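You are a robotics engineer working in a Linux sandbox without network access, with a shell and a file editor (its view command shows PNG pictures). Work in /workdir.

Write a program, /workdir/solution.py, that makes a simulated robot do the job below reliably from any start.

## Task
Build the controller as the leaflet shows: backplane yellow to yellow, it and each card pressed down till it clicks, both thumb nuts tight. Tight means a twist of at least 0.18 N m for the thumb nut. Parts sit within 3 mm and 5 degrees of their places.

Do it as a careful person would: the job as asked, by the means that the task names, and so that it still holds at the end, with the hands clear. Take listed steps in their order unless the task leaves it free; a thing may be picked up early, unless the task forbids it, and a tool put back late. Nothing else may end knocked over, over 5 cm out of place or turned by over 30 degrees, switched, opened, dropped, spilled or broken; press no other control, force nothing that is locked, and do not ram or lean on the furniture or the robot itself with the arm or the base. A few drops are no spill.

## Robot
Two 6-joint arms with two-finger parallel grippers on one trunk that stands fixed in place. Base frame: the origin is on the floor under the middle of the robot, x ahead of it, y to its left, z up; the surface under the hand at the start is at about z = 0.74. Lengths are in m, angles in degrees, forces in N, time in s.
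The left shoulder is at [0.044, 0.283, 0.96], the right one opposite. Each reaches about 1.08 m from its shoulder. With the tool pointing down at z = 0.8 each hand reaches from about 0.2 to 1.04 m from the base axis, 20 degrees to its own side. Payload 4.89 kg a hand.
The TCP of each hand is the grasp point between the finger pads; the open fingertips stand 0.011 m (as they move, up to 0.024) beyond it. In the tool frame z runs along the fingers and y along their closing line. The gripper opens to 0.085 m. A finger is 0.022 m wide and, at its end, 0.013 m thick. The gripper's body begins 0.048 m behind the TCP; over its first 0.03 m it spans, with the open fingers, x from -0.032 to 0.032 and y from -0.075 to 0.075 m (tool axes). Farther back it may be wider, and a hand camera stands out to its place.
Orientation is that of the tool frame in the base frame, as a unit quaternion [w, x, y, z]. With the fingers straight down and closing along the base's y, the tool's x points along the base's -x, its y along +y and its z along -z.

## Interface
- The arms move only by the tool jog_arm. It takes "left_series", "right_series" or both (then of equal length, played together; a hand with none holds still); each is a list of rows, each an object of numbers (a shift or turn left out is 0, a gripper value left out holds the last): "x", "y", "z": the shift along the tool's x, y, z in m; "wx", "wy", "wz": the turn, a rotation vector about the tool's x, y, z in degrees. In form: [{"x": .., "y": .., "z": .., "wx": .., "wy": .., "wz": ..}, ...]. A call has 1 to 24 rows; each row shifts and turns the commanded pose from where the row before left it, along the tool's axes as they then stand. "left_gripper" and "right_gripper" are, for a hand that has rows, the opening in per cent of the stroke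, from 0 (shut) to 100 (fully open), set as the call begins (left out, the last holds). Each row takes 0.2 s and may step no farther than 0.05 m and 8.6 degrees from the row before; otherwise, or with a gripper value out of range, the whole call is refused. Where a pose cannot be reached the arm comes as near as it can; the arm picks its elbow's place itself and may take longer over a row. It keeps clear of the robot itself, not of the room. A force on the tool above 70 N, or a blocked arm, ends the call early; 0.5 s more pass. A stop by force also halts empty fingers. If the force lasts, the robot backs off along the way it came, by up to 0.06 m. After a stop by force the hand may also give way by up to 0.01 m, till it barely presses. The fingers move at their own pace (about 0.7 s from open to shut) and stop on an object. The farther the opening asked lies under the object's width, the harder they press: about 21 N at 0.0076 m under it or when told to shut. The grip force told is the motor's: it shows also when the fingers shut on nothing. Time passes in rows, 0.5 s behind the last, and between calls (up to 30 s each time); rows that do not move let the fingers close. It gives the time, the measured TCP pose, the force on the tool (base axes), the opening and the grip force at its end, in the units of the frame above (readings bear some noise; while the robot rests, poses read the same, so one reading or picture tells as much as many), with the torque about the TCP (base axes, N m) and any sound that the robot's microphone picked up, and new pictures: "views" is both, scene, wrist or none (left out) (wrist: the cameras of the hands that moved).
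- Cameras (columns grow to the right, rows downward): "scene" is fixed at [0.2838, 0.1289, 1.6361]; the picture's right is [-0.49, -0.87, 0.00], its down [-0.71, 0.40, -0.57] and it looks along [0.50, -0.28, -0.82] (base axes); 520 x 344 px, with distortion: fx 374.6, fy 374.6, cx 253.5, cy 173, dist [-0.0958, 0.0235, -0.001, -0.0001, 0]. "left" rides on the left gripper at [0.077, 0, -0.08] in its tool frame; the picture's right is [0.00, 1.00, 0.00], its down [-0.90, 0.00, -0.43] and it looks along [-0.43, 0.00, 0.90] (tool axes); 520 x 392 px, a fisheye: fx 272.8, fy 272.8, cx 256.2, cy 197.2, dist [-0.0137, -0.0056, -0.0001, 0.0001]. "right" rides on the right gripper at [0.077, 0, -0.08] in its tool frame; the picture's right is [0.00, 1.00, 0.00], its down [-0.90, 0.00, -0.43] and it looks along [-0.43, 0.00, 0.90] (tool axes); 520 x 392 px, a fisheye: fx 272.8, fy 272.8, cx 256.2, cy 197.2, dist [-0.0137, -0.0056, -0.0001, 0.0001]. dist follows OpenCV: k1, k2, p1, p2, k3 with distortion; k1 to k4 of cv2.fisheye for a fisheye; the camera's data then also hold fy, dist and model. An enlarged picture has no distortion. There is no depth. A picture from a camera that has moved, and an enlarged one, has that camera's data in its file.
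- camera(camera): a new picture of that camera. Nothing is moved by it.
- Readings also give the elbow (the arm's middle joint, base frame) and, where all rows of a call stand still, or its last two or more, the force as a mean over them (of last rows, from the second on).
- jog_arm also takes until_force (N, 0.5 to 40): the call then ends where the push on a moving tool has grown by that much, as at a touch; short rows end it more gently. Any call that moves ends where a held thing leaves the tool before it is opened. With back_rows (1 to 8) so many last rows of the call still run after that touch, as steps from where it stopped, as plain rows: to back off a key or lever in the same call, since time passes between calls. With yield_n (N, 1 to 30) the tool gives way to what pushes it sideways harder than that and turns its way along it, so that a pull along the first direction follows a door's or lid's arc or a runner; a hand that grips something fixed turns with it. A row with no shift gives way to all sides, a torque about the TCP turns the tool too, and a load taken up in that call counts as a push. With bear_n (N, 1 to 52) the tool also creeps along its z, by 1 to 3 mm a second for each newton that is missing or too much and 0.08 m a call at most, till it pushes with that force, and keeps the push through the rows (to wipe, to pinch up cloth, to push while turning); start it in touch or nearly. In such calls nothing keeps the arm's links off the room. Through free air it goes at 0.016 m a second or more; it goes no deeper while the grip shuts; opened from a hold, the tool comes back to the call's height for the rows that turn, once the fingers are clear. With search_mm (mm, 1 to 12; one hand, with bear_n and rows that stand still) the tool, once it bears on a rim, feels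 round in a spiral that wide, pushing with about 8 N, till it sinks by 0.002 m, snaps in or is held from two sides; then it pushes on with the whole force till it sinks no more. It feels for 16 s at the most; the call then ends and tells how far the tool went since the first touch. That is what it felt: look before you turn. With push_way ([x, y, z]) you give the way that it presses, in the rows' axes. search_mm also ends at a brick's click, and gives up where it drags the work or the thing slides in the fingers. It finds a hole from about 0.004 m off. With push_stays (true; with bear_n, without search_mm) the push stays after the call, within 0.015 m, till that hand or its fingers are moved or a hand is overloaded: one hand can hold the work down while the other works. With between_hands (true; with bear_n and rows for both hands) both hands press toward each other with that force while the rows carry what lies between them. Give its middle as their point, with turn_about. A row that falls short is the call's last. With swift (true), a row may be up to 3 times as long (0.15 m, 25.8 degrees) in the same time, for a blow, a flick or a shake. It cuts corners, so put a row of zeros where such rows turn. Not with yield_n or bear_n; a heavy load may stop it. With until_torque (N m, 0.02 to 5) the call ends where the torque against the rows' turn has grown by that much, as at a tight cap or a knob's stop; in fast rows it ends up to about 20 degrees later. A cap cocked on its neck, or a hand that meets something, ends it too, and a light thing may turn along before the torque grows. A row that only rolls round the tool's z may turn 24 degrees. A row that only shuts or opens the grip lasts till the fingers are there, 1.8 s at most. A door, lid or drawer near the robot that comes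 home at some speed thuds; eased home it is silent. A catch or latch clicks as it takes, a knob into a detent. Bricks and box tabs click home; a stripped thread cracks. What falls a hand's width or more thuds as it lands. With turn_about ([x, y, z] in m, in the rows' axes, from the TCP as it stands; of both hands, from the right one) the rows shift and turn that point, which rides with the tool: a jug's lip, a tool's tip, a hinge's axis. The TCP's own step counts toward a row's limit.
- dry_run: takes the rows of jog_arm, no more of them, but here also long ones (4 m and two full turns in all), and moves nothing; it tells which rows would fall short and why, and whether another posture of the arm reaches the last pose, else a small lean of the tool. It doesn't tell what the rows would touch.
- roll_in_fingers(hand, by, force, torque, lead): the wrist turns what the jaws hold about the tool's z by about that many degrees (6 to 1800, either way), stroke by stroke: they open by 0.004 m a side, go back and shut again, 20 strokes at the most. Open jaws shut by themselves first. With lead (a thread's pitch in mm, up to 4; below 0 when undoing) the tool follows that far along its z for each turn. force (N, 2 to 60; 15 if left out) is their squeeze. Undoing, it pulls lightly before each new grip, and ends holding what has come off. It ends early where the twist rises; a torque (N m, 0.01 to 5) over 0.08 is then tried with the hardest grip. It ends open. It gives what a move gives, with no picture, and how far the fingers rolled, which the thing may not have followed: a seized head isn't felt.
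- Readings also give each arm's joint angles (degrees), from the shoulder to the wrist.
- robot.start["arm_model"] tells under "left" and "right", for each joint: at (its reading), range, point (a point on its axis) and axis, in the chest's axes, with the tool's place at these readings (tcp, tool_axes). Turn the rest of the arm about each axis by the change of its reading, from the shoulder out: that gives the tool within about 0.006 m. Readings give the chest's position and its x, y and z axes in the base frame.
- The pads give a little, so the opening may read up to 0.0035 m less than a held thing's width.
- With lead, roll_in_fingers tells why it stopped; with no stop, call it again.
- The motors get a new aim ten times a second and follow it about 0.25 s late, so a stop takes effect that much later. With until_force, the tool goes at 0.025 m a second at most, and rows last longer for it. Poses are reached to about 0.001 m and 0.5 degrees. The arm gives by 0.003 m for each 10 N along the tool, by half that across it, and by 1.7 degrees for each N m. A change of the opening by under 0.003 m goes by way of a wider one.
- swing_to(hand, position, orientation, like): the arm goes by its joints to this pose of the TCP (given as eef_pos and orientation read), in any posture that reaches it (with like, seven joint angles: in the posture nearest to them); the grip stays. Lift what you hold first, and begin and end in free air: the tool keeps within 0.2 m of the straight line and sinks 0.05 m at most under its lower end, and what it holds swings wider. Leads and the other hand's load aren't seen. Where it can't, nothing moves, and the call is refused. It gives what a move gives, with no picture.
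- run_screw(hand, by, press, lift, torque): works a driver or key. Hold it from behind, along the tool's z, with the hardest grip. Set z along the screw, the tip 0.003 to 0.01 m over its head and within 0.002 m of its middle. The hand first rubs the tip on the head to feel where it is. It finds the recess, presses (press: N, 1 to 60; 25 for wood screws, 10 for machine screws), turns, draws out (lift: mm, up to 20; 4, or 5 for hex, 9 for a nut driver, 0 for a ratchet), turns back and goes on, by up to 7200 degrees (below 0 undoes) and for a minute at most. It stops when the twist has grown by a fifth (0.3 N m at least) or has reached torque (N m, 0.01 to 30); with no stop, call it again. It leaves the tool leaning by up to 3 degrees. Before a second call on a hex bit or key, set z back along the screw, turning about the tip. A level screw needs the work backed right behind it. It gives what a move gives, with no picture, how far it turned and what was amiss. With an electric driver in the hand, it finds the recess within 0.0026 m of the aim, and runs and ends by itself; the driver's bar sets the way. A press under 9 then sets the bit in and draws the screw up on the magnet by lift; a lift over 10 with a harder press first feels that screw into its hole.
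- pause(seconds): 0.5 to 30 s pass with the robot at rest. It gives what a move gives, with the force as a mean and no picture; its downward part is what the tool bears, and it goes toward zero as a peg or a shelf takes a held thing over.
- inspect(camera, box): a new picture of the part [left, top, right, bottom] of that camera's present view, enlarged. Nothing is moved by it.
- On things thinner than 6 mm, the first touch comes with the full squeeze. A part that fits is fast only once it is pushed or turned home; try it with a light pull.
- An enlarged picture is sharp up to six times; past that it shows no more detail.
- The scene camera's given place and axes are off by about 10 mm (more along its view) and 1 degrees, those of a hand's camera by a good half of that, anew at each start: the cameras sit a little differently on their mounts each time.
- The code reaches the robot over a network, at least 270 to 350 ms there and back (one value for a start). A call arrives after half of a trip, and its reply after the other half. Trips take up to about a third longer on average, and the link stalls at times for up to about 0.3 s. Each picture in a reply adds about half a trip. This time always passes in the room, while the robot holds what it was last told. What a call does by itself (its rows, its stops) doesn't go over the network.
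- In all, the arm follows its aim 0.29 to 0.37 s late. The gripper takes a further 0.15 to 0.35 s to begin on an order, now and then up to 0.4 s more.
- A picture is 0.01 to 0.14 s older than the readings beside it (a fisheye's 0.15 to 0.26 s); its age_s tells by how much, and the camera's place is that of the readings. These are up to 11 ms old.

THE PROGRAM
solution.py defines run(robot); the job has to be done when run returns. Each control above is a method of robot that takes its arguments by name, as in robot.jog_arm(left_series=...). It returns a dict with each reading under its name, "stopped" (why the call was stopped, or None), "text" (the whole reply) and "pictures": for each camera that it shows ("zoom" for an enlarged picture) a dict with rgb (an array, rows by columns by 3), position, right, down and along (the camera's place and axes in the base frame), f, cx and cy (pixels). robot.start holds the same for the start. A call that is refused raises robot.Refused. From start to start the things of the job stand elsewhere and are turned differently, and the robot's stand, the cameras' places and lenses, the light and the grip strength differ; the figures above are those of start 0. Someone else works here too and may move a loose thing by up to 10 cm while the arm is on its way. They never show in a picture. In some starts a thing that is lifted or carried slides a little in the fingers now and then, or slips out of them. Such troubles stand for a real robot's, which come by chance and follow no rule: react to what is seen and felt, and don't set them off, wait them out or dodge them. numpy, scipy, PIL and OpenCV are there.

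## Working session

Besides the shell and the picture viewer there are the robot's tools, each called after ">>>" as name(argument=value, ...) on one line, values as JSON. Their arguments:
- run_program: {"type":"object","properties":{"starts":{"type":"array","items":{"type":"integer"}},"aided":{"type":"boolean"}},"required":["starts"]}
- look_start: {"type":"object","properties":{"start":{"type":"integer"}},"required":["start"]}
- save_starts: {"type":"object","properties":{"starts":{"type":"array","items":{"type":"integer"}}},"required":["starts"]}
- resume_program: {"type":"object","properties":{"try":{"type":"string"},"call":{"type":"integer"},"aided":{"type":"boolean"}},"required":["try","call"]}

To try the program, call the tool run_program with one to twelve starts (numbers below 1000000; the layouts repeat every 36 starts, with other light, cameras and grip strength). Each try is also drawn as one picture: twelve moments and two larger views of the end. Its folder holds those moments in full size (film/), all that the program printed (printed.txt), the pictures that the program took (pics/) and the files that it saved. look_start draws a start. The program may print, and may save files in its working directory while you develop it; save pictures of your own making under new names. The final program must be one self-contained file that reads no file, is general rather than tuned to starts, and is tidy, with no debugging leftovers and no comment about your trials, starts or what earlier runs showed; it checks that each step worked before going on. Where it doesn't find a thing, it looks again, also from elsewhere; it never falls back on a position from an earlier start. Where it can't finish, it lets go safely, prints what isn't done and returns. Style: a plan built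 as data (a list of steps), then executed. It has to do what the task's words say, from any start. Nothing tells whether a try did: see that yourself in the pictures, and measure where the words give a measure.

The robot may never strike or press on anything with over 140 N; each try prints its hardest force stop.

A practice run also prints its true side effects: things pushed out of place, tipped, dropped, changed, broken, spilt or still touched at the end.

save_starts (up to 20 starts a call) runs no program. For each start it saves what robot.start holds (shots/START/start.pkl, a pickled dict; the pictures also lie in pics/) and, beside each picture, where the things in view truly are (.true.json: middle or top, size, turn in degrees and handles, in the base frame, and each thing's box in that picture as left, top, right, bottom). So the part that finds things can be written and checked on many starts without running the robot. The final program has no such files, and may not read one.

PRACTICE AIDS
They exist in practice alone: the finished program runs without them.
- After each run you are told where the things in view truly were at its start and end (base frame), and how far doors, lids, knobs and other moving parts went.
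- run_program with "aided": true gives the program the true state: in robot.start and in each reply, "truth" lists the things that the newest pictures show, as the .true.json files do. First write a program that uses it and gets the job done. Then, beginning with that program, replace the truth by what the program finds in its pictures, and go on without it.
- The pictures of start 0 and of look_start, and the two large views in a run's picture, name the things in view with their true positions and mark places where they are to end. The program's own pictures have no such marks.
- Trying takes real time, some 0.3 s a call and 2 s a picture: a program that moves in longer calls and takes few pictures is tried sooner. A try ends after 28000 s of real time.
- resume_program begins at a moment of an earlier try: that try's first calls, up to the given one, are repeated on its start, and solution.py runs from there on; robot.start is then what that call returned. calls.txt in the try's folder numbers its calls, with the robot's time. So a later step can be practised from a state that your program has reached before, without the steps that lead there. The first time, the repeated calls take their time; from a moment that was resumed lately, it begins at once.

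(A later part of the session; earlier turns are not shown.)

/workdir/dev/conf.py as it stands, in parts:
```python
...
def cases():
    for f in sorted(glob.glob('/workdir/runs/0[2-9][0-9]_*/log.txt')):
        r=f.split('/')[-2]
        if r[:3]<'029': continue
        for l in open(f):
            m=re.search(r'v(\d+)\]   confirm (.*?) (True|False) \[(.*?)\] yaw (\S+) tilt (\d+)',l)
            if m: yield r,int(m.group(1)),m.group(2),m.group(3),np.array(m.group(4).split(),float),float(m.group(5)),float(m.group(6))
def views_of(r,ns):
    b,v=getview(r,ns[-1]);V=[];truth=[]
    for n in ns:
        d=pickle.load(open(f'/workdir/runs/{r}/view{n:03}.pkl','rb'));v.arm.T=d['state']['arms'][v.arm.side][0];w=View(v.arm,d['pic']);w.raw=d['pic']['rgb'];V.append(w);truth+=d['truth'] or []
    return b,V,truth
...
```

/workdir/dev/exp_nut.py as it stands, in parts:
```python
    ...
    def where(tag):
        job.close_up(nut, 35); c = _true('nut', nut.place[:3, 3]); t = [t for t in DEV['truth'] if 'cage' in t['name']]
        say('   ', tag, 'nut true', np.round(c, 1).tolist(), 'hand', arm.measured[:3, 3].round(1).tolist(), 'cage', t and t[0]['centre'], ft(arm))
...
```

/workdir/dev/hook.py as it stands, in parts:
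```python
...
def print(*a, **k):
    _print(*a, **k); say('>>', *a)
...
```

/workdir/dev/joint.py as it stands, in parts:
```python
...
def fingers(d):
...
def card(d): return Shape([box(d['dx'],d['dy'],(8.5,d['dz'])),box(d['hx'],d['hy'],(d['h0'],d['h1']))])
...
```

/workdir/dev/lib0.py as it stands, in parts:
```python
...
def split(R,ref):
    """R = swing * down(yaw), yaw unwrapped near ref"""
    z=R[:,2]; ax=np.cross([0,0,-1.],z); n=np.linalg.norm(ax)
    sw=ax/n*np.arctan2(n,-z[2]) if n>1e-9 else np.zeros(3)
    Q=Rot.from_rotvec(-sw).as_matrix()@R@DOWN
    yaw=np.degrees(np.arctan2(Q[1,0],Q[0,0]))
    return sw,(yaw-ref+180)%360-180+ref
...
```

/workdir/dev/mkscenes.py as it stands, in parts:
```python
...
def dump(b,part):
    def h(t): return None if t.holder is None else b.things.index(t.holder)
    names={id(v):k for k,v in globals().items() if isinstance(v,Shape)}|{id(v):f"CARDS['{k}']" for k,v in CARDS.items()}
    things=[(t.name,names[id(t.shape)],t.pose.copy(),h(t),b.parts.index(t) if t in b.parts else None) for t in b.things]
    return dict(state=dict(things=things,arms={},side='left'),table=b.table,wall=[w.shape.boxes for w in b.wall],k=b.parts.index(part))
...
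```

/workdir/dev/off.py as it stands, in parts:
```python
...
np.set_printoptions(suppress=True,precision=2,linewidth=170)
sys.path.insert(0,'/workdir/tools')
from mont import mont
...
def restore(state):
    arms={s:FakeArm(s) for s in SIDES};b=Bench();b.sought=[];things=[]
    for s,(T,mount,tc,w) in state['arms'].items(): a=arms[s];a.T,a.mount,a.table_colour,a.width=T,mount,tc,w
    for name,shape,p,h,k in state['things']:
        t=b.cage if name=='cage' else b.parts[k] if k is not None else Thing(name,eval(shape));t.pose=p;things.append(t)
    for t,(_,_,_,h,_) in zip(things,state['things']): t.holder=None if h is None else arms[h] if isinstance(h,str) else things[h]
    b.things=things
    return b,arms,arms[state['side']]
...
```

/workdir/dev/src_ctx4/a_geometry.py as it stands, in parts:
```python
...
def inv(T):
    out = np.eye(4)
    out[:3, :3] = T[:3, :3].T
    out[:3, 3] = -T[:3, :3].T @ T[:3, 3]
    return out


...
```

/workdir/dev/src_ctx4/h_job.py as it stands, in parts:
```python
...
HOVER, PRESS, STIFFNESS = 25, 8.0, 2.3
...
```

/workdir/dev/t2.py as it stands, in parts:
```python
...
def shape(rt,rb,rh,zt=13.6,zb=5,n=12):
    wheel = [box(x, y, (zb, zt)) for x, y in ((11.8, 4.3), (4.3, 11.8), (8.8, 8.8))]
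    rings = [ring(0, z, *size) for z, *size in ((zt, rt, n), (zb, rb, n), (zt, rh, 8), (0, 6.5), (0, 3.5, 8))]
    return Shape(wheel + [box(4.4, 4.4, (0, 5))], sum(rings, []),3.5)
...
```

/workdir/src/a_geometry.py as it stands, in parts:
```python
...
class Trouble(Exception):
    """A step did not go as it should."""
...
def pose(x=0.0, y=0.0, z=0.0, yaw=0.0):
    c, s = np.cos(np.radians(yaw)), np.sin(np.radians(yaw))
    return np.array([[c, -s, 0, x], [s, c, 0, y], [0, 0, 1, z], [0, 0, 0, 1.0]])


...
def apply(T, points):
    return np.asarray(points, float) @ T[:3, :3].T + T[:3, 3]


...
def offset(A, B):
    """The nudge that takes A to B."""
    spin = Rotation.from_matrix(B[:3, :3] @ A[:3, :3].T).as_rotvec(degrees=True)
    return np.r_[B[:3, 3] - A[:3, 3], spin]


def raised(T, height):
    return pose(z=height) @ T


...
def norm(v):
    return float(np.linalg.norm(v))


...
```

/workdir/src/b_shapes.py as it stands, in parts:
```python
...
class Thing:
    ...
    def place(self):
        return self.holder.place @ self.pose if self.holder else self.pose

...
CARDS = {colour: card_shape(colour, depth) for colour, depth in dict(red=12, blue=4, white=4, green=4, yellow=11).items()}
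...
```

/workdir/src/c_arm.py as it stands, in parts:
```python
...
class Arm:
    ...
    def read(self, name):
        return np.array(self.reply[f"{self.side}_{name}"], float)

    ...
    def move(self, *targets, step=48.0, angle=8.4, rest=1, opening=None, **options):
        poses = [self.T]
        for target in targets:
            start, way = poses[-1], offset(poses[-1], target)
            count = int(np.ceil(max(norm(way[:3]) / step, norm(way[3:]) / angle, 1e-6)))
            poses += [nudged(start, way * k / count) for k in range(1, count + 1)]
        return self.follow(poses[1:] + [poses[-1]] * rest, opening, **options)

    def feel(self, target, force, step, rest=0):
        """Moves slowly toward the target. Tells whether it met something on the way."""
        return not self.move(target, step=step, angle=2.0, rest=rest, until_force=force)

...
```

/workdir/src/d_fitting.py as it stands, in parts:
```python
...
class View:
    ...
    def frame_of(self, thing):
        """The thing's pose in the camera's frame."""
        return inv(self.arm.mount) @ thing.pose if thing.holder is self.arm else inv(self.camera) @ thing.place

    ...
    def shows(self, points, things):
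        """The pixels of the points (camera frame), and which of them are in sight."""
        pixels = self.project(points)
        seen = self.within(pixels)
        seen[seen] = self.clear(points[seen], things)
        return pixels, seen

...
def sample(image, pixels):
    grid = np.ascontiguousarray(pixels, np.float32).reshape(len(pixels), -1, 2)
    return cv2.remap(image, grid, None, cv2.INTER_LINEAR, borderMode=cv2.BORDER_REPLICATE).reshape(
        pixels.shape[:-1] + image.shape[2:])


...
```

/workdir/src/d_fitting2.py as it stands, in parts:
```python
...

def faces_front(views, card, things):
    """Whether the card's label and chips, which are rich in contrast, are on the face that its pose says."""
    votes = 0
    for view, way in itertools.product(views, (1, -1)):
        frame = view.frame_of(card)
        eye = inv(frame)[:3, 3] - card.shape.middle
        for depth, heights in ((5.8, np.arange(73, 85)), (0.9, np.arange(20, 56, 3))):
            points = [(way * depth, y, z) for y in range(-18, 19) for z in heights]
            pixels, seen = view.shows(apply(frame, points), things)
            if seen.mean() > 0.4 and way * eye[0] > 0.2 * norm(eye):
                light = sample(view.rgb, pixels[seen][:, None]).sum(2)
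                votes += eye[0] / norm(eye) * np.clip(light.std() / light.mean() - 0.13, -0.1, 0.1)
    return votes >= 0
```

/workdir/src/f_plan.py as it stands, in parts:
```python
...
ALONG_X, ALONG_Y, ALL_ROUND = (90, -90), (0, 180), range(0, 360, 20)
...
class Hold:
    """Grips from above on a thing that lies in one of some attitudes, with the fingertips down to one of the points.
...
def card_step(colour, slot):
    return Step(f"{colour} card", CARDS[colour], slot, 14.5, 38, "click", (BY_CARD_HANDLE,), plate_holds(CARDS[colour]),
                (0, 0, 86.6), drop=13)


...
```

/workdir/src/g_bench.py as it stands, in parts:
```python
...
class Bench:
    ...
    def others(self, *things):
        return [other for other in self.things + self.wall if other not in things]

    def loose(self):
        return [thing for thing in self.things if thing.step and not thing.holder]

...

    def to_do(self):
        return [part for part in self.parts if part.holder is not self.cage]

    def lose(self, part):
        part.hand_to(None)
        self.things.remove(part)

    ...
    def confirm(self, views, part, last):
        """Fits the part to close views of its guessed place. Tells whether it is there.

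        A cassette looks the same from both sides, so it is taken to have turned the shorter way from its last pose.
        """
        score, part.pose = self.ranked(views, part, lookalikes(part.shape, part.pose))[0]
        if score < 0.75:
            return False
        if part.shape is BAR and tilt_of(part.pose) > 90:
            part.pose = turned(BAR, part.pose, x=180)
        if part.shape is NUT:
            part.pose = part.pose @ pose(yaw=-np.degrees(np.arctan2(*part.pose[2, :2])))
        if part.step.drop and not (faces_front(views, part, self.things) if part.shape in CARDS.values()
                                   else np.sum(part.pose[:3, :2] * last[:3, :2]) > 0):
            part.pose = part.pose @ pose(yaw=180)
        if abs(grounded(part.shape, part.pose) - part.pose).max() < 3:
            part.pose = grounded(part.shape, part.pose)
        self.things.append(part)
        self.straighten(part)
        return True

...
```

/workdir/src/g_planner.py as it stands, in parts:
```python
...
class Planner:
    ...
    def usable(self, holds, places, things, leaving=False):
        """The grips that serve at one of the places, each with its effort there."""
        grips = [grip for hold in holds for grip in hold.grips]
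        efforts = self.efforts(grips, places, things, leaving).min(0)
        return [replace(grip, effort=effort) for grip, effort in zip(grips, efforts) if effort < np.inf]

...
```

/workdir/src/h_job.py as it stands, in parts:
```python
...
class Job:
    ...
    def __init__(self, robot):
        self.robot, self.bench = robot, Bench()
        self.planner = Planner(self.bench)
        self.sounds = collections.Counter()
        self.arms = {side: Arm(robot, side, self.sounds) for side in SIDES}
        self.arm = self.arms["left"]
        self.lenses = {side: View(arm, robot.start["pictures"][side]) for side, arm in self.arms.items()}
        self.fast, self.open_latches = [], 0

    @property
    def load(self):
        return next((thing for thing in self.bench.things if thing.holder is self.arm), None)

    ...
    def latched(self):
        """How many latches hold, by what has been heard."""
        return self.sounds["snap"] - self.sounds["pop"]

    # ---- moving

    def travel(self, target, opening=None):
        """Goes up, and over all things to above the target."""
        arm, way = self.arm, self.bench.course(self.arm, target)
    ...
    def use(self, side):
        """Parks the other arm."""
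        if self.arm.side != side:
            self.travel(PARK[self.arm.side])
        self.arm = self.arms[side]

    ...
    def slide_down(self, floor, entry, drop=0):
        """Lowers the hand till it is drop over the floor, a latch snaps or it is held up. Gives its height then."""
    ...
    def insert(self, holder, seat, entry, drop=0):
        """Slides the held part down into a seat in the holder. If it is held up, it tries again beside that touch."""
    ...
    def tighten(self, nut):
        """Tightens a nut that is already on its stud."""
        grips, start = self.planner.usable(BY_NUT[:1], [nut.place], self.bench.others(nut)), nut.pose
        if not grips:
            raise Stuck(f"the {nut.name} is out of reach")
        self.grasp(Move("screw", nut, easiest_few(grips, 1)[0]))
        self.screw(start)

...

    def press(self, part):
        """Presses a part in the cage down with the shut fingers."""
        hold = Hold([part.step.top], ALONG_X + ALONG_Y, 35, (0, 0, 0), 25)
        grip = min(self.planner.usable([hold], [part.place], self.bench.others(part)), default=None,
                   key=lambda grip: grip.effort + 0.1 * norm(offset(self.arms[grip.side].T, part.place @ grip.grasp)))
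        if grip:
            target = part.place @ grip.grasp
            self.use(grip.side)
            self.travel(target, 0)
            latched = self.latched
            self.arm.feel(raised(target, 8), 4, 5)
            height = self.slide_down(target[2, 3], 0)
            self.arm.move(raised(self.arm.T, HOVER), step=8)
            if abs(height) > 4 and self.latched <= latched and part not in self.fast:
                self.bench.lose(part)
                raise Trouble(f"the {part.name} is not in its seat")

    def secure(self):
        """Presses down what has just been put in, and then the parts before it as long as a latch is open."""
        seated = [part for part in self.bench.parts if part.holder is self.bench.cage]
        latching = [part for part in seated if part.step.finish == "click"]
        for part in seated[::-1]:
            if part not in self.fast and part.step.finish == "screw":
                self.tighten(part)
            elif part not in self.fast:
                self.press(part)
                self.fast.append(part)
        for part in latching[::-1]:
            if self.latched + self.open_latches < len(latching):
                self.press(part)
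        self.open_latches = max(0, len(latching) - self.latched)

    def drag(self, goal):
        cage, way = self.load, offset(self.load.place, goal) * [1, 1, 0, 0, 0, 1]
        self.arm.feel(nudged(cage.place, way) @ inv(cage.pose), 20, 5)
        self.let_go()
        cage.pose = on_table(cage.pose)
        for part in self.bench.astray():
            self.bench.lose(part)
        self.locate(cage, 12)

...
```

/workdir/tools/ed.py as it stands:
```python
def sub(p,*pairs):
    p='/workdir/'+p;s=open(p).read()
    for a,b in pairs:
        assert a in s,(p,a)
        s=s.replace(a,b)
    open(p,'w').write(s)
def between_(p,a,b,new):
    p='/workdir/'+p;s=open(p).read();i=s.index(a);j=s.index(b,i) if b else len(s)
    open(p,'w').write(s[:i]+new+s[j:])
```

```bash
cd /workdir && cat > /tmp/e1.py <<'EOF'
import sys; sys.path.insert(0,'/workdir/tools')
from ed import *
sub('src/h_job.py',
('''        self.fast, self.open_latches = [], 0
''','''        self.fast, self.presses = [], collections.Counter()
'''),
('''        return self.sounds["snap"] - self.sounds["pop"]
''','''        return self.sounds["snap"] - self.sounds["pop"]

    @property
    def open_latches(self):
        return max(0, sum(part.step.finish == "click" for part in self.bench.seated()) - self.latched)
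'''))
between_('src/h_job.py','    def press(self, part):','    def drag(self, goal):','''    def press(self, part):
        """Presses a part in the cage down with the shut fingers. A press that ends with a snap counts twice."""
        hold, latched, pops = Hold([part.step.top], ALONG_X + ALONG_Y, 35, (0, 0, 0), 25), self.latched, self.sounds["pop"]
        grip = min(self.planner.usable([hold], [part.place], self.bench.others(part)), default=None,
                   key=lambda grip: grip.effort + 0.1 * norm(offset(self.arms[grip.side].T, part.place @ grip.grasp)))
        if grip:
            target = part.place @ grip.grasp
            self.use(grip.side)
            self.travel(target, 0)
            self.arm.feel(raised(target, 8), 4, 5)
            height = self.slide_down(target[2, 3], 0)
            self.arm.move(raised(self.arm.T, HOVER), step=8)
            if abs(height) > 4 and self.latched <= latched and part not in self.fast:
                self.bench.lose(part)
                raise Trouble(f"the {part.name} is not in its seat")
        self.presses[part, pops] += 1 + (self.latched > latched)

    def secure(self):
        """Presses down what has just been put in. While a latch is open, it presses the parts that may have come loose."""
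        seated = self.bench.seated()[::-1]
        for part in seated:
            if part not in self.fast and part.step.finish == "screw":
                self.tighten(part)
            elif part not in self.fast:
                self.press(part)
                self.fast.append(part)
        for _ in seated * 2:
            presses = {part: self.presses[part, self.sounds["pop"]] for part in seated if part.step.finish == "click"}
            if self.open_latches and min(presses.values()) < 2:
                self.press(min(presses, key=presses.get))

''')
sub('src/g_bench.py',
('''    def to_do(self):
''','''    def seated(self):
        return [part for part in self.parts if part.holder is self.cage]

    def to_do(self):
'''))
sub('src/f_plan.py',('(0, 0, 86.6), drop=13)','(0, 0, 86.6), drop=17)'))
EOF
python3 /tmp/e1.py && cat tools/ed.py && grep -n "class Thing" -B2 -A25 src/b_shapes.py && sed -n '/^def card_shape/,/^CARDS/p' src/b_shapes.py; cat dev/conf.py; cat dev/off.py
```

```text
def sub(p,*pairs):
    p='/workdir/'+p;s=open(p).read()
    for a,b in pairs:
        assert a in s,(p,a)
        s=s.replace(a,b)
    open(p,'w').write(s)
def between_(p,a,b,new):
    p='/workdir/'+p;s=open(p).read();i=s.index(a);j=s.index(b,i) if b else len(s)
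    open(p,'w').write(s[:i]+new+s[j:])
73-
74-@dataclass(eq=False)
75:class Thing:
76-    """A thing in the room. Its pose is given in the frame of the arm or thing that holds it, else in the base's."""
77-    name: str
78-    shape: Shape
79-    pose: np.ndarray = None
80-    holder: object = None
81-    step: object = None
82-
83-    @property
84-    def place(self):
85-        return self.holder.place @ self.pose if self.holder else self.pose
86-
87-    @property
88-    def pivot(self):
89-        """The frame, given in its own, along and about which it may be out of place."""
90-        return inv(self.pose) @ PAD_MIDDLE if isinstance(self.holder, Arm) else pose(*self.shape.middle)
91-
92-    def twisted(self, v):
93-        return self.pose @ self.pivot @ twist(v) @ inv(self.pivot)
94-
95-    def hand_to(self, holder):
96-        self.pose, self.holder = inv(holder.place) @ self.place if holder else self.place, holder
97-
98-
99-# Each part's origin is the middle of its underside. In the finished controller all parts lie as
100-# the cage does: x along it, away from its yellow end.
def card_shape(colour, parts_depth):
    board, handle = box(0.9, 49.8, (8.5, 73)), box(5.8, 23.6, (69.7, 86.6))
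    tab, parts = box(0.9, (-35, 22.5), (0, 8.5)), box((0.9, parts_depth), 33, (17, 56))
    coloured = (spots([0], [-16, -8, 0, 8, 16], 86.6) + spots([-5.8], [-12, -6, 0, 6, 12], 80)
                + spots([-0.9, 0.9], [-42, 42], 30) + spots([-0.9, 0.9], [-42, 42], 64))
    return Shape([handle, board, tab, parts], outline([handle, board]), 5.0, **{colour: coloured})


def cassette_shape(thickness, colour):
    handle, body = box(min(thickness, 5.9), 23.5, (79.2, 93.4)), box(thickness, 43.8, (0, 79.2))
    coloured = (spots([0], [-16, 0, 16], 93.4) + spots([0], [-35, 35], 79.2)
                + spots([-thickness, thickness], [-40, 40], 10) + spots([-thickness, thickness], [-40, 40], 55))
    return Shape([handle, body, *mirrored("y", box(0.8, (43.8, 50), (2, 69.5)))], spacing=5.0, **{colour: coloured})


def backplane_shape():
    solid = [box(83.8, 41, (0, 1.6)), *shifted([box(5.3, (-38.4, 26.4), (1.6, 11.2))], range(-70, 71, 28))]
    slots = [((x + side, -34, 11.2), (x + side, 22, 11.2)) for x in range(-70, 71, 28) for side in (-1.5, 1.5)]
    return Shape(solid, outline(solid) + slots, yellow=spots([-80], range(-30, 31, 15), 1.6),
                 green=spots(range(-56, 57, 28), [-25, 0, 35], 1.6))


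def bar_shape():
    solid = [box(135, 8.9, (0, 9.7))]
    return Shape(solid, outline(solid) + ring(-STUD, 9.7, 3.9, 8) + ring(STUD, 9.7, 3.9, 8),
                 even=spots(range(-105, 106, 15), [0], 9.7), bare=spots(range(-120, 121, 20), [-26, 26], 0))


def nut_shape():
    wheel = [box(x, y, (5, 13.6)) for x, y in ((12.2, 4.5), (4.5, 12.2), (9.1, 9.1))]
    rings = [ring(0, z, *size) for z, *size in ((13.6, 13.4, 16), (5, 13.4, 16), (13.6, 3.5, 8), (0, 6.5), (0, 3.5, 8))]
    return Shape(wheel + [box(4.4, 4.4, (0, 5))], sum(rings, []),
                 yellow=[point for z in (13.6, 5) for point, _ in ring(0, z, 9.5, 6)])


def pads_shape():
    """The pads of the open fingers and the rim of the palm, in the tool frame."""
    lines = np.array([((11, 49.2, -26.4), (11, 49.2, 7)), ((11, 44.1, -26.4), (11, 44.1, 7)),
                      ((-11, 42.7, -24.4), (-11, 42.7, 7)), ((-7, 42.7, 11.1), (7, 42.7, 11.1)),
                      ((8.7, 44.2, 10.6), (8.7, 49.2, 10.6)), ((11, 44.5, -26.4), (11, 49.7, -26.4)),
                      ((15, 10, -52.1), (15, 19, -52.1))])
    return Shape([box(1, 1, (-200, -199))], [*lines, *(lines * [1, -1, 1])], 4.0)


CAGE, BACKPLANE, BAR, NUT, PADS = cage_shape(), backplane_shape(), bar_shape(), nut_shape(), pads_shape()
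RACK, STAND = holder_shape(102, RACK_SLOTS), holder_shape(50, STAND_SLOTS)
FAN, FILTER = cassette_shape(8.8, "dark"), cassette_shape(3.9, "orange")
CARDS = {colour: card_shape(colour, depth) for colour, depth in dict(red=12, blue=4, white=4, green=4, yellow=11).items()}
"""conf.py i n [filter]: replays every confirm of the logs with the present code"""
exec(open('/workdir/dev/off.py').read())
import re
def cases():
    for f in sorted(glob.glob('/workdir/runs/0[2-9][0-9]_*/log.txt')):
        r=f.split('/')[-2]
        if r[:3]<'029': continue
        for l in open(f):
            m=re.search(r'v(\d+)\]   confirm (.*?) (True|False) \[(.*?)\] yaw (\S+) tilt (\d+)',l)
            if m: yield r,int(m.group(1)),m.group(2),m.group(3),np.array(m.group(4).split(),float),float(m.group(5)),float(m.group(6))
def views_of(r,ns):
    b,v=getview(r,ns[-1]);V=[];truth=[]
    for n in ns:
        d=pickle.load(open(f'/workdir/runs/{r}/view{n:03}.pkl','rb'));v.arm.T=d['state']['arms'][v.arm.side][0];w=View(v.arm,d['pic']);w.raw=d['pic']['rgb'];V.append(w);truth+=d['truth'] or []
    return b,V,truth
if __name__=='__main__':
  for r,n,name,ok,p,yaw,tilt in [c for c in cases() if len(sys.argv)<4 or sys.argv[3] in c[2]][int(sys.argv[1])::int(sys.argv[2])]:
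    b,V,truth=views_of(r,range(n-4,n+1));part=next(t for t in b.parts if t.name==name and t not in b.things)
    if part.shape is not NUT: continue
    best=[]
    for a in range(0,360,45 if 10<tilt<170 else 360):
        T=pose(*p,a)@turn(x=tilt);best+=b.ranked(V,part,lookalikes(NUT,T))
    best.sort(key=lambda e:-e[0]);c=apply(best[0][1],NUT.middle)
    t=min([t for t in truth if 'nut' in t['name']],key=lambda t:norm(np.array(t['centre'])*1000-c),default=None)
    other=[e for e in best if e[1][:3,2]@best[0][1][:3,2]<0]
    print(r,n,ok,f'best {best[0][0]:.2f} t{tilt_of(best[0][1]):.0f} z{c[2]:.1f}',other and f'other {other[0][0]:.2f} z{apply(other[0][1],NUT.middle)[2]:.1f}',t and f"true t{t['tilt']} e{norm(np.array(t['centre'])*1000-c):.1f}",flush=True)
"""offline helpers: exec this"""
import pickle,sys,glob,json,time
for f in sorted(glob.glob('/workdir/src/[a-y]*.py')): exec(compile(open(f).read(),f,'exec'))
np.set_printoptions(suppress=True,precision=2,linewidth=170)
sys.path.insert(0,'/workdir/tools')
from mont import mont
class FakeArm(Arm):
    width=85
    def __init__(s,side): s.side=side;s.mount=MOUNT.copy();s.T=pose(520,480 if side=='left' else -480,1050)@DOWN;s.width=85
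def load(run):
    L=pickle.load(open(f'/workdir/runs/{run}/log.pkl','rb'));arms={s:FakeArm(s) for s in SIDES};V=[]
    for l in L:
        if l['kind']!='pic':continue
        a=arms[l['side']];p=l['pic'];a.T=l['T'].copy();a.width=l['width'];v=View(a,p);v.tag=l['tag'];v.raw=p['rgb'];V.append(v)
    return arms,V
def covered(things): return heights(things)>0
def layout(n):
    T={}
    for f in glob.glob(f'/workdir/shots/{n%36}/pics/*.true.json'):
        for t in json.load(open(f))['things']:
            c=np.array(t['centre'])*1000;T[(t['name'],round(c[0]),round(c[1]))]=pose(c[0],c[1],round(t['foot_top_z'][0]*1000),t['yaw'])
    W={}
    for (k,_,_),p in T.items(): W.setdefault(k.replace(' plug-in card',''),[]).append(p)
    return W
def draw(view,shown,things,scale=1,gamma=1):
    im=cv2.resize(view.raw[:,:,::-1],None,fx=scale,fy=scale,interpolation=cv2.INTER_CUBIC).copy()
    if gamma!=1: im=(255*(im/255.)**gamma).astype('uint8')
    for t in shown:
        P=apply(view.frame_of(t),t.shape.pieces);P=(P[:,:1]+(P[:,1:]-P[:,:1])*np.linspace(0,1,3)[:,None]).reshape(-1,3)
        P=P[view.clear(P,things)]
        for u in (view.project(P)+.5)*scale-.5:
            if 0<=u[0]<im.shape[1]-1 and 0<=u[1]<im.shape[0]-1: im[int(u[1]+.5),int(u[0]+.5)]=(255,0,255)
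    return im
def bench_of(n):
    """a Bench at the true poses of layout n"""
    W=layout(n);b=Bench();b.sought=[]
    b.cage.pose=W['card cage'][0]
    rack=Thing('card rack',RACK,pose(*(W['white'][0][:2,3]+W['blue'][0][:2,3])/2,740,-90));stand=Thing('stand',STAND,pose(*(W['fan cassette'][0][:2,3]+W['air filter'][0][:2,3])/2,740,-90))
    for p in b.parts:
        p.pose=W[p.name.replace(' card','')].pop()
        if p.shape in (FAN,FILTER): p.hand_to(stand)
        elif 'card' in p.name: p.hand_to(rack);p.pose[1,3]=0
    b.things=[b.cage,rack,stand]+b.parts;b.rack=rack
    return b
def mapim(b,tag,extra=()):
    im=np.dstack([b.table*150]*3).astype('uint8')
    for w in b.wall:
        for bx in w.shape.boxes[::3]: im[covered([Thing('',Shape([bx]),pose())])]=(0,0,200)
    im[covered(extra)]=(255,160,0);im[covered(b.things)]=(0,200,0)
    im=im[::-1,::-1].copy();cv2.putText(im,str(tag),(4,220),0,.5,(0,255,255));return im
def restore(state):
    arms={s:FakeArm(s) for s in SIDES};b=Bench();b.sought=[];things=[]
    for s,(T,mount,tc,w) in state['arms'].items(): a=arms[s];a.T,a.mount,a.table_colour,a.width=T,mount,tc,w
    for name,shape,p,h,k in state['things']:
        t=b.cage if name=='cage' else b.parts[k] if k is not None else Thing(name,eval(shape));t.pose=p;things.append(t)
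    for t,(_,_,_,h,_) in zip(things,state['things']): t.holder=None if h is None else arms[h] if isinstance(h,str) else things[h]
    b.things=things
    return b,arms,arms[state['side']]
def getview(run,n):
    d=pickle.load(open(f'/workdir/runs/{run}/view{n:03}.pkl','rb'));b,arms,arm=restore(d['state'])
    v=View(arm,d['pic']);v.raw=d['pic']['rgb'];v.truth=d['truth'];v.call=d['call']
    return b,v
def getstate(run,n):
    d=pickle.load(open(f'/workdir/runs/{run}/state{n:03}.pkl','rb'));b,arms,arm=restore(d['state'])
    b.table=d['table'];b.wall=[Thing('wall',Shape([x for x in w if x[0,0]<1167],spacing=400),pose(z=TABLE)) for w in d['wall']]
    return b,arms
```

```bash
cd /workdir && cat src/b_shapes.py | sed -n 60,160p
```

```text
        self.pieces = dotted(outline(boxes) if lines is None else lines, spacing)
        self.colours = {colour: np.array(points, float) for colour, points in colours.items()}
        self.bounds = np.array([self.boxes[:, 0].min(0), self.boxes[:, 1].max(0)])
        self.middle = self.bounds.mean(0)

    def holding(self, part, slot, *colours):
        """This shape with a part that stands in one of its slots."""
        shift = [slot, 0, HOLDER_FLOOR]
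        both = Shape(np.r_[self.boxes, part.boxes + shift], **self.colours,
                     **{colour: part.colours[colour] + shift for colour in colours})
        both.pieces = np.r_[self.pieces, part.pieces + shift]
        return both


@dataclass(eq=False)
class Thing:
    """A thing in the room. Its pose is given in the frame of the arm or thing that holds it, else in the base's."""
    name: str
    shape: Shape
    pose: np.ndarray = None
    holder: object = None
    step: object = None

    @property
    def place(self):
        return self.holder.place @ self.pose if self.holder else self.pose

    @property
    def pivot(self):
        """The frame, given in its own, along and about which it may be out of place."""
        return inv(self.pose) @ PAD_MIDDLE if isinstance(self.holder, Arm) else pose(*self.shape.middle)

    def twisted(self, v):
        return self.pose @ self.pivot @ twist(v) @ inv(self.pivot)

    def hand_to(self, holder):
        self.pose, self.holder = inv(holder.place) @ self.place if holder else self.place, holder


# Each part's origin is the middle of its underside. In the finished controller all parts lie as
# the cage does: x along it, away from its yellow end.
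CARD_SLOTS = (-98, -70, -42, -14, 14, 42)
FAN_SLOT, FILTER_SLOT, STUD = 78, 104, 124
RACK_SLOTS, STAND_SLOTS = (-85, -51, -17, 17, 51, 85), (25, -25)
HOLDER_FLOOR, HOLDER_ENTRY, HOLDER_DROP = 5, 32, 13


def cage_shape():
    frame = [box(130, 58, (0.5, 6.5)), *mirrored("y", box(130, (54, 58), (45.3, 57))),
             *mirrored("x", box((118.3, 130), 54, (6.5, 57)), box((118.3, 130), 10.7, (57, 101.3))),
             *shifted(mirrored("y", box(4.6, (46.4, 53.8), (6.5, 58.2))), CARD_SLOTS + (FAN_SLOT, FILTER_SLOT)),
             box((-116.8, -113), 45, (6.5, 12)), box((56, 60), 45, (6.5, 12)),
             *mirrored("y", box((-113, 56), (41.1, 45), (6.5, 12)))]
    marks = [((x + side, -58, 57), (x + side, -54, 57)) for x in CARD_SLOTS for side in (-9, 9)]
    return Shape(frame + shifted([box(3, 3, (101, 118))], (-STUD, STUD)), outline(frame) + marks,
                 yellow=spots([-124], [-45, -35, -25, 25, 35, 45], 57))


def holder_shape(length, slots):
    guides = shifted(mirrored("y", box(4.8, (46, 53.8), (4.2, 39))), slots)
    return Shape([box(length, 56, (0, 4.2)), *mirrored("y", box(11.4, (56, 77.3), (0, 2))), *guides],
                 dark=spots([5 - length, 0, length - 5], [-45, -20, 20, 45], 4.2), white=spots([-7, 7], [-72, 72], 2))


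def card_shape(colour, parts_depth):
    board, handle = box(0.9, 49.8, (8.5, 73)), box(5.8, 23.6, (69.7, 86.6))
    tab, parts = box(0.9, (-35, 22.5), (0, 8.5)), box((0.9, parts_depth), 33, (17, 56))
    coloured = (spots([0], [-16, -8, 0, 8, 16], 86.6) + spots([-5.8], [-12, -6, 0, 6, 12], 80)
                + spots([-0.9, 0.9], [-42, 42], 30) + spots([-0.9, 0.9], [-42, 42], 64))
    return Shape([handle, board, tab, parts], outline([handle, board]), 5.0, **{colour: coloured})


def cassette_shape(thickness, colour):
    handle, body = box(min(thickness, 5.9), 23.5, (79.2, 93.4)), box(thickness, 43.8, (0, 79.2))
    coloured = (spots([0], [-16, 0, 16], 93.4) + spots([0], [-35, 35], 79.2)
                + spots([-thickness, thickness], [-40, 40], 10) + spots([-thickness, thickness], [-40, 40], 55))
    return Shape([handle, body, *mirrored("y", box(0.8, (43.8, 50), (2, 69.5)))], spacing=5.0, **{colour: coloured})


def backplane_shape():
    solid = [box(83.8, 41, (0, 1.6)), *shifted([box(5.3, (-38.4, 26.4), (1.6, 11.2))], range(-70, 71, 28))]
    slots = [((x + side, -34, 11.2), (x + side, 22, 11.2)) for x in range(-70, 71, 28) for side in (-1.5, 1.5)]
    return Shape(solid, outline(solid) + slots, yellow=spots([-80], range(-30, 31, 15), 1.6),
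                 green=spots(range(-56, 57, 28), [-25, 0, 35], 1.6))


def bar_shape():
    solid = [box(135, 8.9, (0, 9.7))]
    return Shape(solid, outline(solid) + ring(-STUD, 9.7, 3.9, 8) + ring(STUD, 9.7, 3.9, 8),
                 even=spots(range(-105, 106, 15), [0], 9.7), bare=spots(range(-120, 121, 20), [-26, 26], 0))


def nut_shape():
    wheel = [box(x, y, (5, 13.6)) for x, y in ((12.2, 4.5), (4.5, 12.2), (9.1, 9.1))]
    rings = [ring(0, z, *size) for z, *size in ((13.6, 13.4, 16), (5, 13.4, 16), (13.6, 3.5, 8), (0, 6.5), (0, 3.5, 8))]
    return Shape(wheel + [box(4.4, 4.4, (0, 5))], sum(rings, []),
                 yellow=[point for z in (13.6, 5) for point, _ in ring(0, z, 9.5, 6)])


def pads_shape():
    """The pads of the open fingers and the rim of the palm, in the tool frame."""
```

```bash
cd /workdir && cat > dev/faces.py <<'EOF'
"""faces.py: for each card confirm, rectified faces in the best view; caches dev/faces.pkl"""
src=open('/workdir/dev/conf.py').read().split("if __name__")[0];exec(src)
import os
out=[]
for r,n,name,ok,p,yaw,tilt in cases():
    if 'card' not in name or ok!='True': continue
    # pose from the next view's state
    try: d=pickle.load(open(f'/workdir/runs/{r}/view{n+1:03}.pkl','rb'))
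    except Exception: 
        fs=sorted(glob.glob(f'/workdir/runs/{r}/state*.pkl'));d=pickle.load(open(fs[-1],'rb'))
    b2,_,_=restore(d['state'])
    c=[t for t in b2.things if t.name==name and norm(t.place[:3,3]-p)<3]
    if not c: print('skip',r,n);continue
    k=b2.parts.index(c[0]);T=c[0].place
    out.append((r,n,k,T))
pickle.dump(out,open('/workdir/dev/faces.pkl','wb'));print(len(out))
ims=[]
for i,(r,n,k,T) in enumerate(out):
    b,V,truth=views_of(r,range(n-4,n+1));card=b.parts[k];card.pose,card.holder=T,None;things=b.things+[card]
    best=None
    for v in V:
        fr=v.frame_of(card);eye=inv(fr)[:3,3]-card.shape.middle;way=np.sign(eye[0])
        zs,ys=np.mgrid[88:-2:-1,-52:52:1].astype(float);xs=np.where(zs>69.7,5.8,0.9)*way
        px,seen=v.shows(apply(fr,np.stack([xs,ys*way,zs],-1).reshape(-1,3)),things)
        q=seen.mean()*abs(eye[0])/norm(eye)
        if best is None or q>best[0]:
            im=cv2.remap(v.raw[:,:,::-1].copy(),px.reshape(*zs.shape,2).astype(np.float32),None,cv2.INTER_LINEAR);best=q,im,way
    im=cv2.resize(best[1],None,fx=1.5,fy=1.5);cv2.putText(im,f"{i} {'F' if best[2]>0 else 'B'}",(2,14),0,.5,(255,0,255),2);ims.append(im)
while len(ims)%9: ims.append(0*ims[0])
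cv2.imwrite('/workdir/v/out.png',np.vstack([np.hstack(ims[i:i+9]) for i in range(0,len(ims),9)]))
EOF
OMP_NUM_THREADS=1 python3 dev/faces.py
```

```text
77
```

View /workdir/v/out.png

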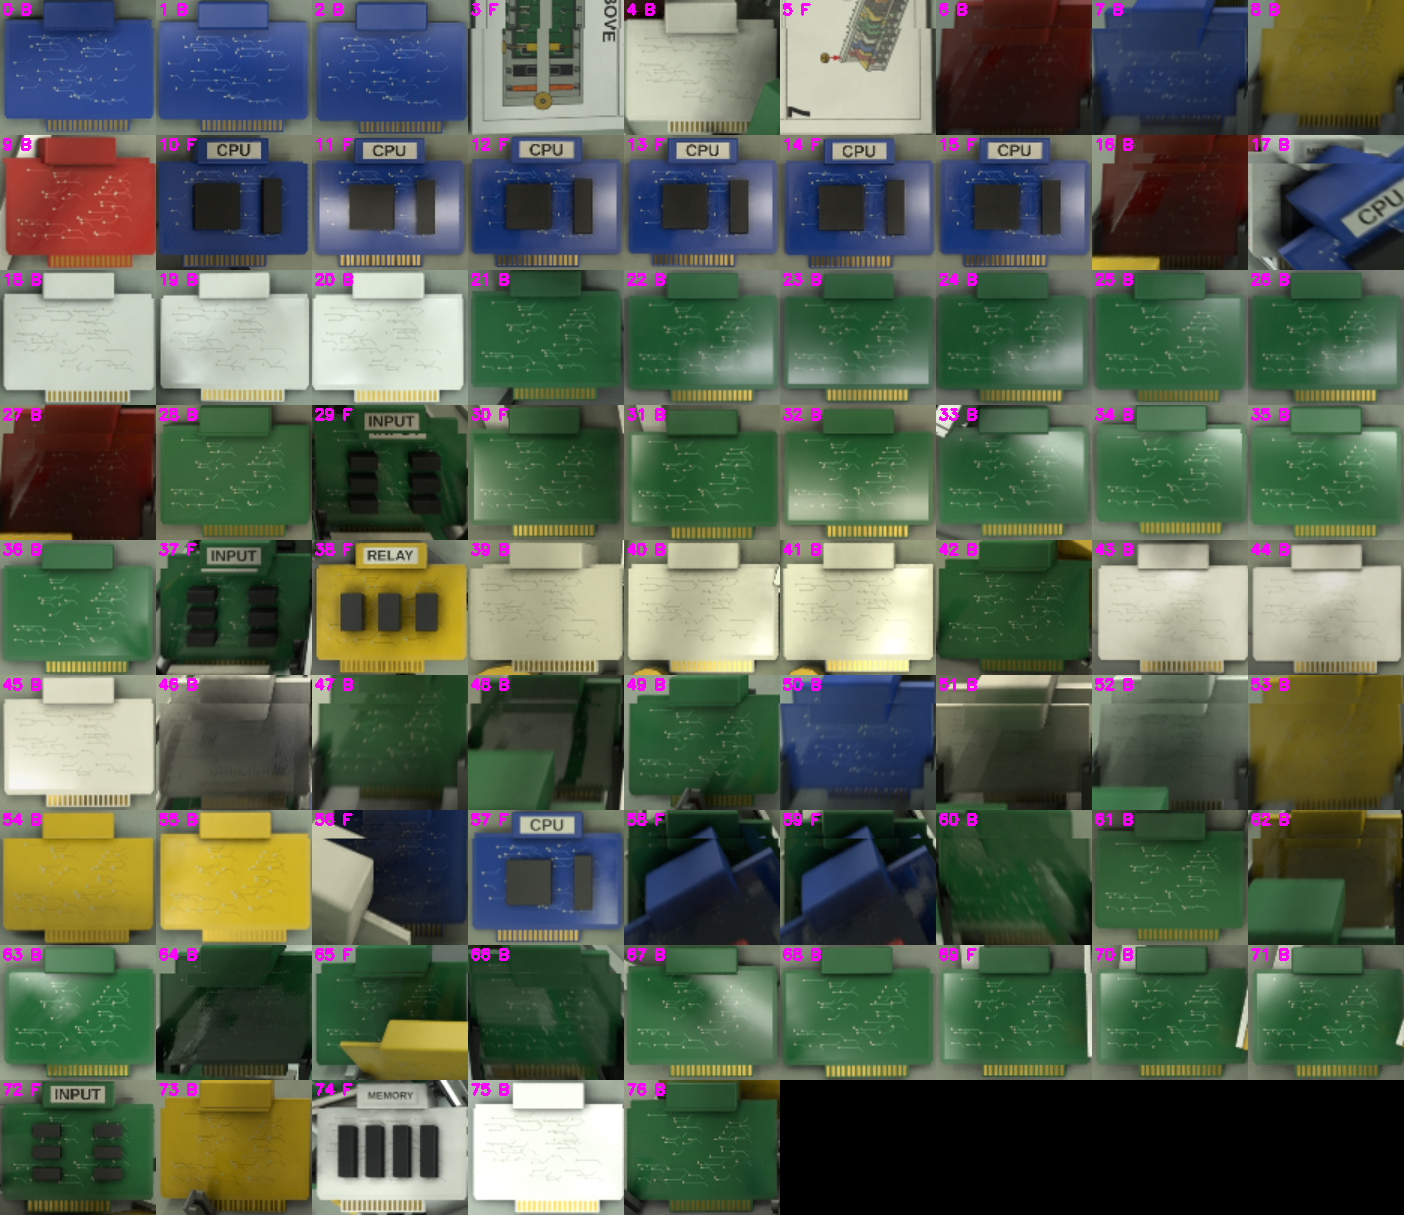

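```bash
cd /workdir && cat > dev/faces2.py <<'EOF'
src=open('/workdir/dev/conf.py').read().split("if __name__")[0];exec(src)
out=pickle.load(open('/workdir/dev/faces.pkl','rb'));D=[]
for i,(r,n,k,T) in enumerate(out):
    if i in (3,5,17,58,59): continue
    b,V,truth=views_of(r,range(n-4,n+1));card=b.parts[k];card.pose,card.holder=T@pose(yaw=180*(i in (30,56,65,69))),None;things=b.things+[card]
    rows=[]
    for view,way in itertools.product(V,(1,-1)):
        frame=view.frame_of(card);eye=inv(frame)[:3,3]-card.shape.middle
        for kind,(depth,hs,w) in enumerate(((5.8,np.arange(73,85),18),(0.9,np.arange(20,56,2),30))):
            pts=[(way*depth,y,z) for y in range(-w,w+1) for z in hs]
            px,seen=view.shows(apply(frame,pts),things)
            if way*eye[0]>0.1*norm(eye) and seen.mean()>.1:
                rgb=sample(view.rgb,px[:,None]).reshape(2*w+1,len(hs),3)
                rows.append((kind,way,abs(eye[0])/norm(eye),seen.reshape(2*w+1,-1),rgb))
    D.append((i,r,n,card.name,rows))
pickle.dump(D,open('/workdir/dev/faces2.pkl','wb'))
EOF
OMP_NUM_THREADS=1 python3 dev/faces2.py && cat > dev/faces3.py <<'EOF'
import pickle,numpy as np,cv2
D=pickle.load(open('/workdir/dev/faces2.pkl','rb'))
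def fine(light,seen):
    d=np.abs(light[2:]-light[:-2])/(light[2:]+light[:-2]);m=seen[2:]&seen[:-2]
    return d[m].mean() if m.any() else 0
for i,r,n,name,rows in D:
    s=f'{i} {name[:3]} '
    for kind in (0,1):
      for way in (1,-1):
        q=[(c,seen.mean(),rgb.sum(2)[seen].std()/rgb.sum(2)[seen].mean(),fine(rgb.sum(2),seen)) for k,w,c,seen,rgb in rows if k==kind and w==way and seen.mean()>.4 and c>.2]
        if q: s+=f"| {'LB'[kind]}{'+' if way>0 else '-'} "+' '.join(f'{100*x[2]:.0f}/{100*x[3]:.0f}' for x in sorted(q,key=lambda x:-x[0])[:2])+' '
    print(s)
EOF
python3 dev/faces3.py
```

```text
0 blu | L- 5/1 4/0 | B- 11/2 11/2 
1 blu | L- 2/0 2/0 | B- 14/2 13/2 
2 blu | L- 3/0 2/0 | B- 16/3 11/2 
4 whi | L- 3/0 6/1 | B- 18/1 15/1 
6 red | L+ 30/9 | L- 11/1 | B- 17/3 
7 blu | L+ 44/12 | L- 13/1 | B- 11/2 
8 yel | L+ 15/1 | L- 6/1 | B- 9/1 
9 red | L- 2/0 3/0 | B- 16/3 12/3 
10 blu | L+ 33/17 33/16 
11 blu | L+ 33/14 32/14 
12 blu | L+ 29/15 33/16 
13 blu | L+ 32/14 33/15 
14 blu | L+ 32/15 34/16 
15 blu | L+ 31/14 32/17 
16 red | L+ 29/7 | L- 25/3 | B- 29/3 
18 whi | L- 1/0 5/0 | B- 3/1 6/1 
19 whi | L- 2/0 1/0 | B- 5/1 4/1 
20 whi | L- 2/0 1/0 | B- 4/1 3/1 
21 gre | L- 8/1 10/1 | B- 16/4 16/3 
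22 gre | L- 5/0 4/0 | B- 38/4 34/4 
23 gre | L- 4/0 2/0 | B- 30/4 26/4 
24 gre | L- 5/0 4/0 | B- 39/4 34/4 
25 gre | L- 9/1 2/0 | B- 19/3 36/4 
26 gre | L- 5/0 4/0 | B- 38/4 35/4 
27 red | L+ 28/9 | L- 11/1 | B- 19/3 
28 gre | L- 3/0 2/0 | B- 14/3 16/3 
29 gre | L+ 39/18 32/16 
30 gre | L- 3/1 15/1 | B- 20/4 27/4 
31 gre | L- 4/0 11/1 | B- 21/4 23/4 
32 gre | L- 3/0 1/0 | B- 30/3 21/4 
33 gre | L- 7/1 9/1 | B- 31/4 13/3 
34 gre | L- 4/0 5/0 | B- 20/4 14/3 
35 gre | L- 4/0 4/0 | B- 21/4 15/3 
36 gre | L- 2/0 5/0 | B- 16/3 19/4 
37 gre | L+ 34/16 33/14 
38 yel | L+ 28/14 30/14 
39 whi | L- 5/0 3/0 | B- 9/1 5/1 
40 whi | L- 4/1 1/0 | B- 10/1 5/1 
41 whi | L- 5/1 0/0 | B- 12/1 4/1 
42 gre | L- 6/1 6/1 | B- 18/4 13/3 
43 whi | L- 8/1 12/2 | B- 8/1 9/1 
44 whi | L- 5/1 9/1 | B- 9/1 8/1 
45 whi | L- 1/0 1/0 | B- 4/1 5/1 
46 whi | L- 14/1 14/1 | B- 11/2 6/1 
47 gre | L- 15/2 | B- 18/3 
48 gre | L+ 21/10 | L- 6/1 | B- 41/9 
49 gre | L- 6/1 1/0 | B- 18/4 16/4 
50 blu | L+ 41/11 | L- 12/1 | B- 13/2 
51 whi | L+ 25/5 | L- 50/1 | B- 22/2 
52 whi | L+ 24/5 | L- 8/1 | B- 17/1 
53 yel | L+ 19/8 | L- 8/1 | B- 9/1 
54 yel | L- 1/0 0/0 | B- 8/1 4/1 
55 yel | L- 2/0 6/1 | B- 6/1 9/1 
56 blu | L- 11/3 | B- 90/6 
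57 blu | L+ 23/11 24/11 
60 gre | L+ 31/13 | L- 3/1 | B- 23/5 
61 gre | L- 3/1 3/0 | B- 16/3 15/3 
62 yel | L+ 20/10 | L- 11/1 | B- 16/1 
63 gre | L- 6/1 7/1 | B- 23/4 34/4 
64 gre | L+ 41/20 | L- 14/1 | B- 22/3 
65 gre | L- 9/1 4/1 | B- 45/4 39/5 
66 gre | L+ 33/15 | L- 3/1 | B- 24/4 
67 gre | L- 10/1 4/1 | B- 32/3 14/3 
68 gre | L- 1/0 3/0 | B- 16/3 19/4 
69 gre | L- 3/0 7/1 | B- 20/4 29/3 
70 gre | L- 5/1 5/1 | B- 21/4 27/3 
71 gre | L- 8/1 3/0 | B- 20/4 28/4 
72 gre | L+ 34/18 29/16 
73 yel | L- 8/1 5/1 | B- 9/2 9/2 
74 whi | L+ 18/6 16/5 
75 whi | L- 0/0 2/0 | B- 3/1 4/1 
76 gre | L- 7/1 4/1 | B- 19/4 14/3 
```

```bash
cd /workdir && cat > /tmp/e2.py <<'EOF'
import sys; sys.path.insert(0,'/workdir/tools')
from ed import *
between_('src/d_fitting2.py','def faces_front(',None,'''def label_votes(views, card, things):
    """Above 0 if the lettering on the card's handle is on the face that its pose says, below 0 if on the other."""
    votes, patch = 0, np.moveaxis(np.mgrid[1:2, -18:19, 73:85], 0, -1).reshape(-1, 3)
    for view, way in itertools.product(views, (1, -1)):
        frame = view.frame_of(card)
        eye = inv(frame)[:3, 3] - card.shape.middle
        pixels, seen = view.shows(apply(frame, patch * (5.8 * way, 1, 1)), things)
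        light, pairs = sample(view.rgb, pixels[:, None]).sum((1, 2)), seen[24:] & seen[:-24]
        if pairs.mean() > 0.35 and way * eye[0] > 0.2 * norm(eye):
            contrast = np.mean(np.abs(light[24:] - light[:-24]) / (light[24:] + light[:-24]), where=pairs)
            votes += eye[0] / norm(eye) * min(contrast - 0.035, 0.06)
    return votes
''')
sub('src/g_bench.py',
('''        A cassette looks the same from both sides, so it is taken to have turned the shorter way from its last pose.
''','''        Where no label tells which way it faces, it is taken to have turned the shorter way from its last pose.
'''),
('''        if part.step.drop and not (faces_front(views, part, self.things) if part.shape in CARDS.values()
                                   else np.sum(part.pose[:3, :2] * last[:3, :2]) > 0):
'''
,'''        votes = label_votes(views, part, self.things) if part.shape in CARDS.values() else 0
        if part.step.drop and votes + 0.002 * np.sum(part.pose[:3, :2] * last[:3, :2]) < 0:
'''))
EOF
python3 /tmp/e2.py; cat > dev/faces4.py <<'EOF'
src=open('/workdir/dev/conf.py').read().split("if __name__")[0];exec(src)
out=pickle.load(open('/workdir/dev/faces.pkl','rb'));s=''
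for i,(r,n,k,T) in enumerate(out):
    if i in (3,5,17,58,59): continue
    b,V,truth=views_of(r,range(n-4,n+1));card=b.parts[k];card.pose,card.holder=T@pose(yaw=180*(i in (30,56,65,69))),None
    v=label_votes(V,card,b.things);s+=f'{i}:{v*1000:.0f} '
    if v<0.008: print(i,r,n)
print(s)
EOF
OMP_NUM_THREADS=1 python3 dev/faces4.py
```

```text
8 029_start24 63
47 029_start33 109
56 033_start195 65
0:135 1:146 2:145 4:86 6:29 7:32 8:-1 9:125 10:222 11:284 12:283 13:285 14:284 15:283 16:14 18:156 19:158 20:159 21:134 22:148 23:151 24:149 25:146 26:149 27:27 28:130 29:67 30:129 31:138 32:152 33:120 34:142 35:142 36:148 37:79 38:289 39:74 40:142 41:145 42:70 43:124 44:143 45:155 46:41 47:5 48:29 49:68 50:31 51:13 52:15 53:28 54:134 55:150 56:2 57:279 60:35 61:101 62:29 63:141 64:34 65:72 66:33 67:136 68:148 69:134 70:139 71:142 72:284 73:83 74:28 75:155 76:92 
```

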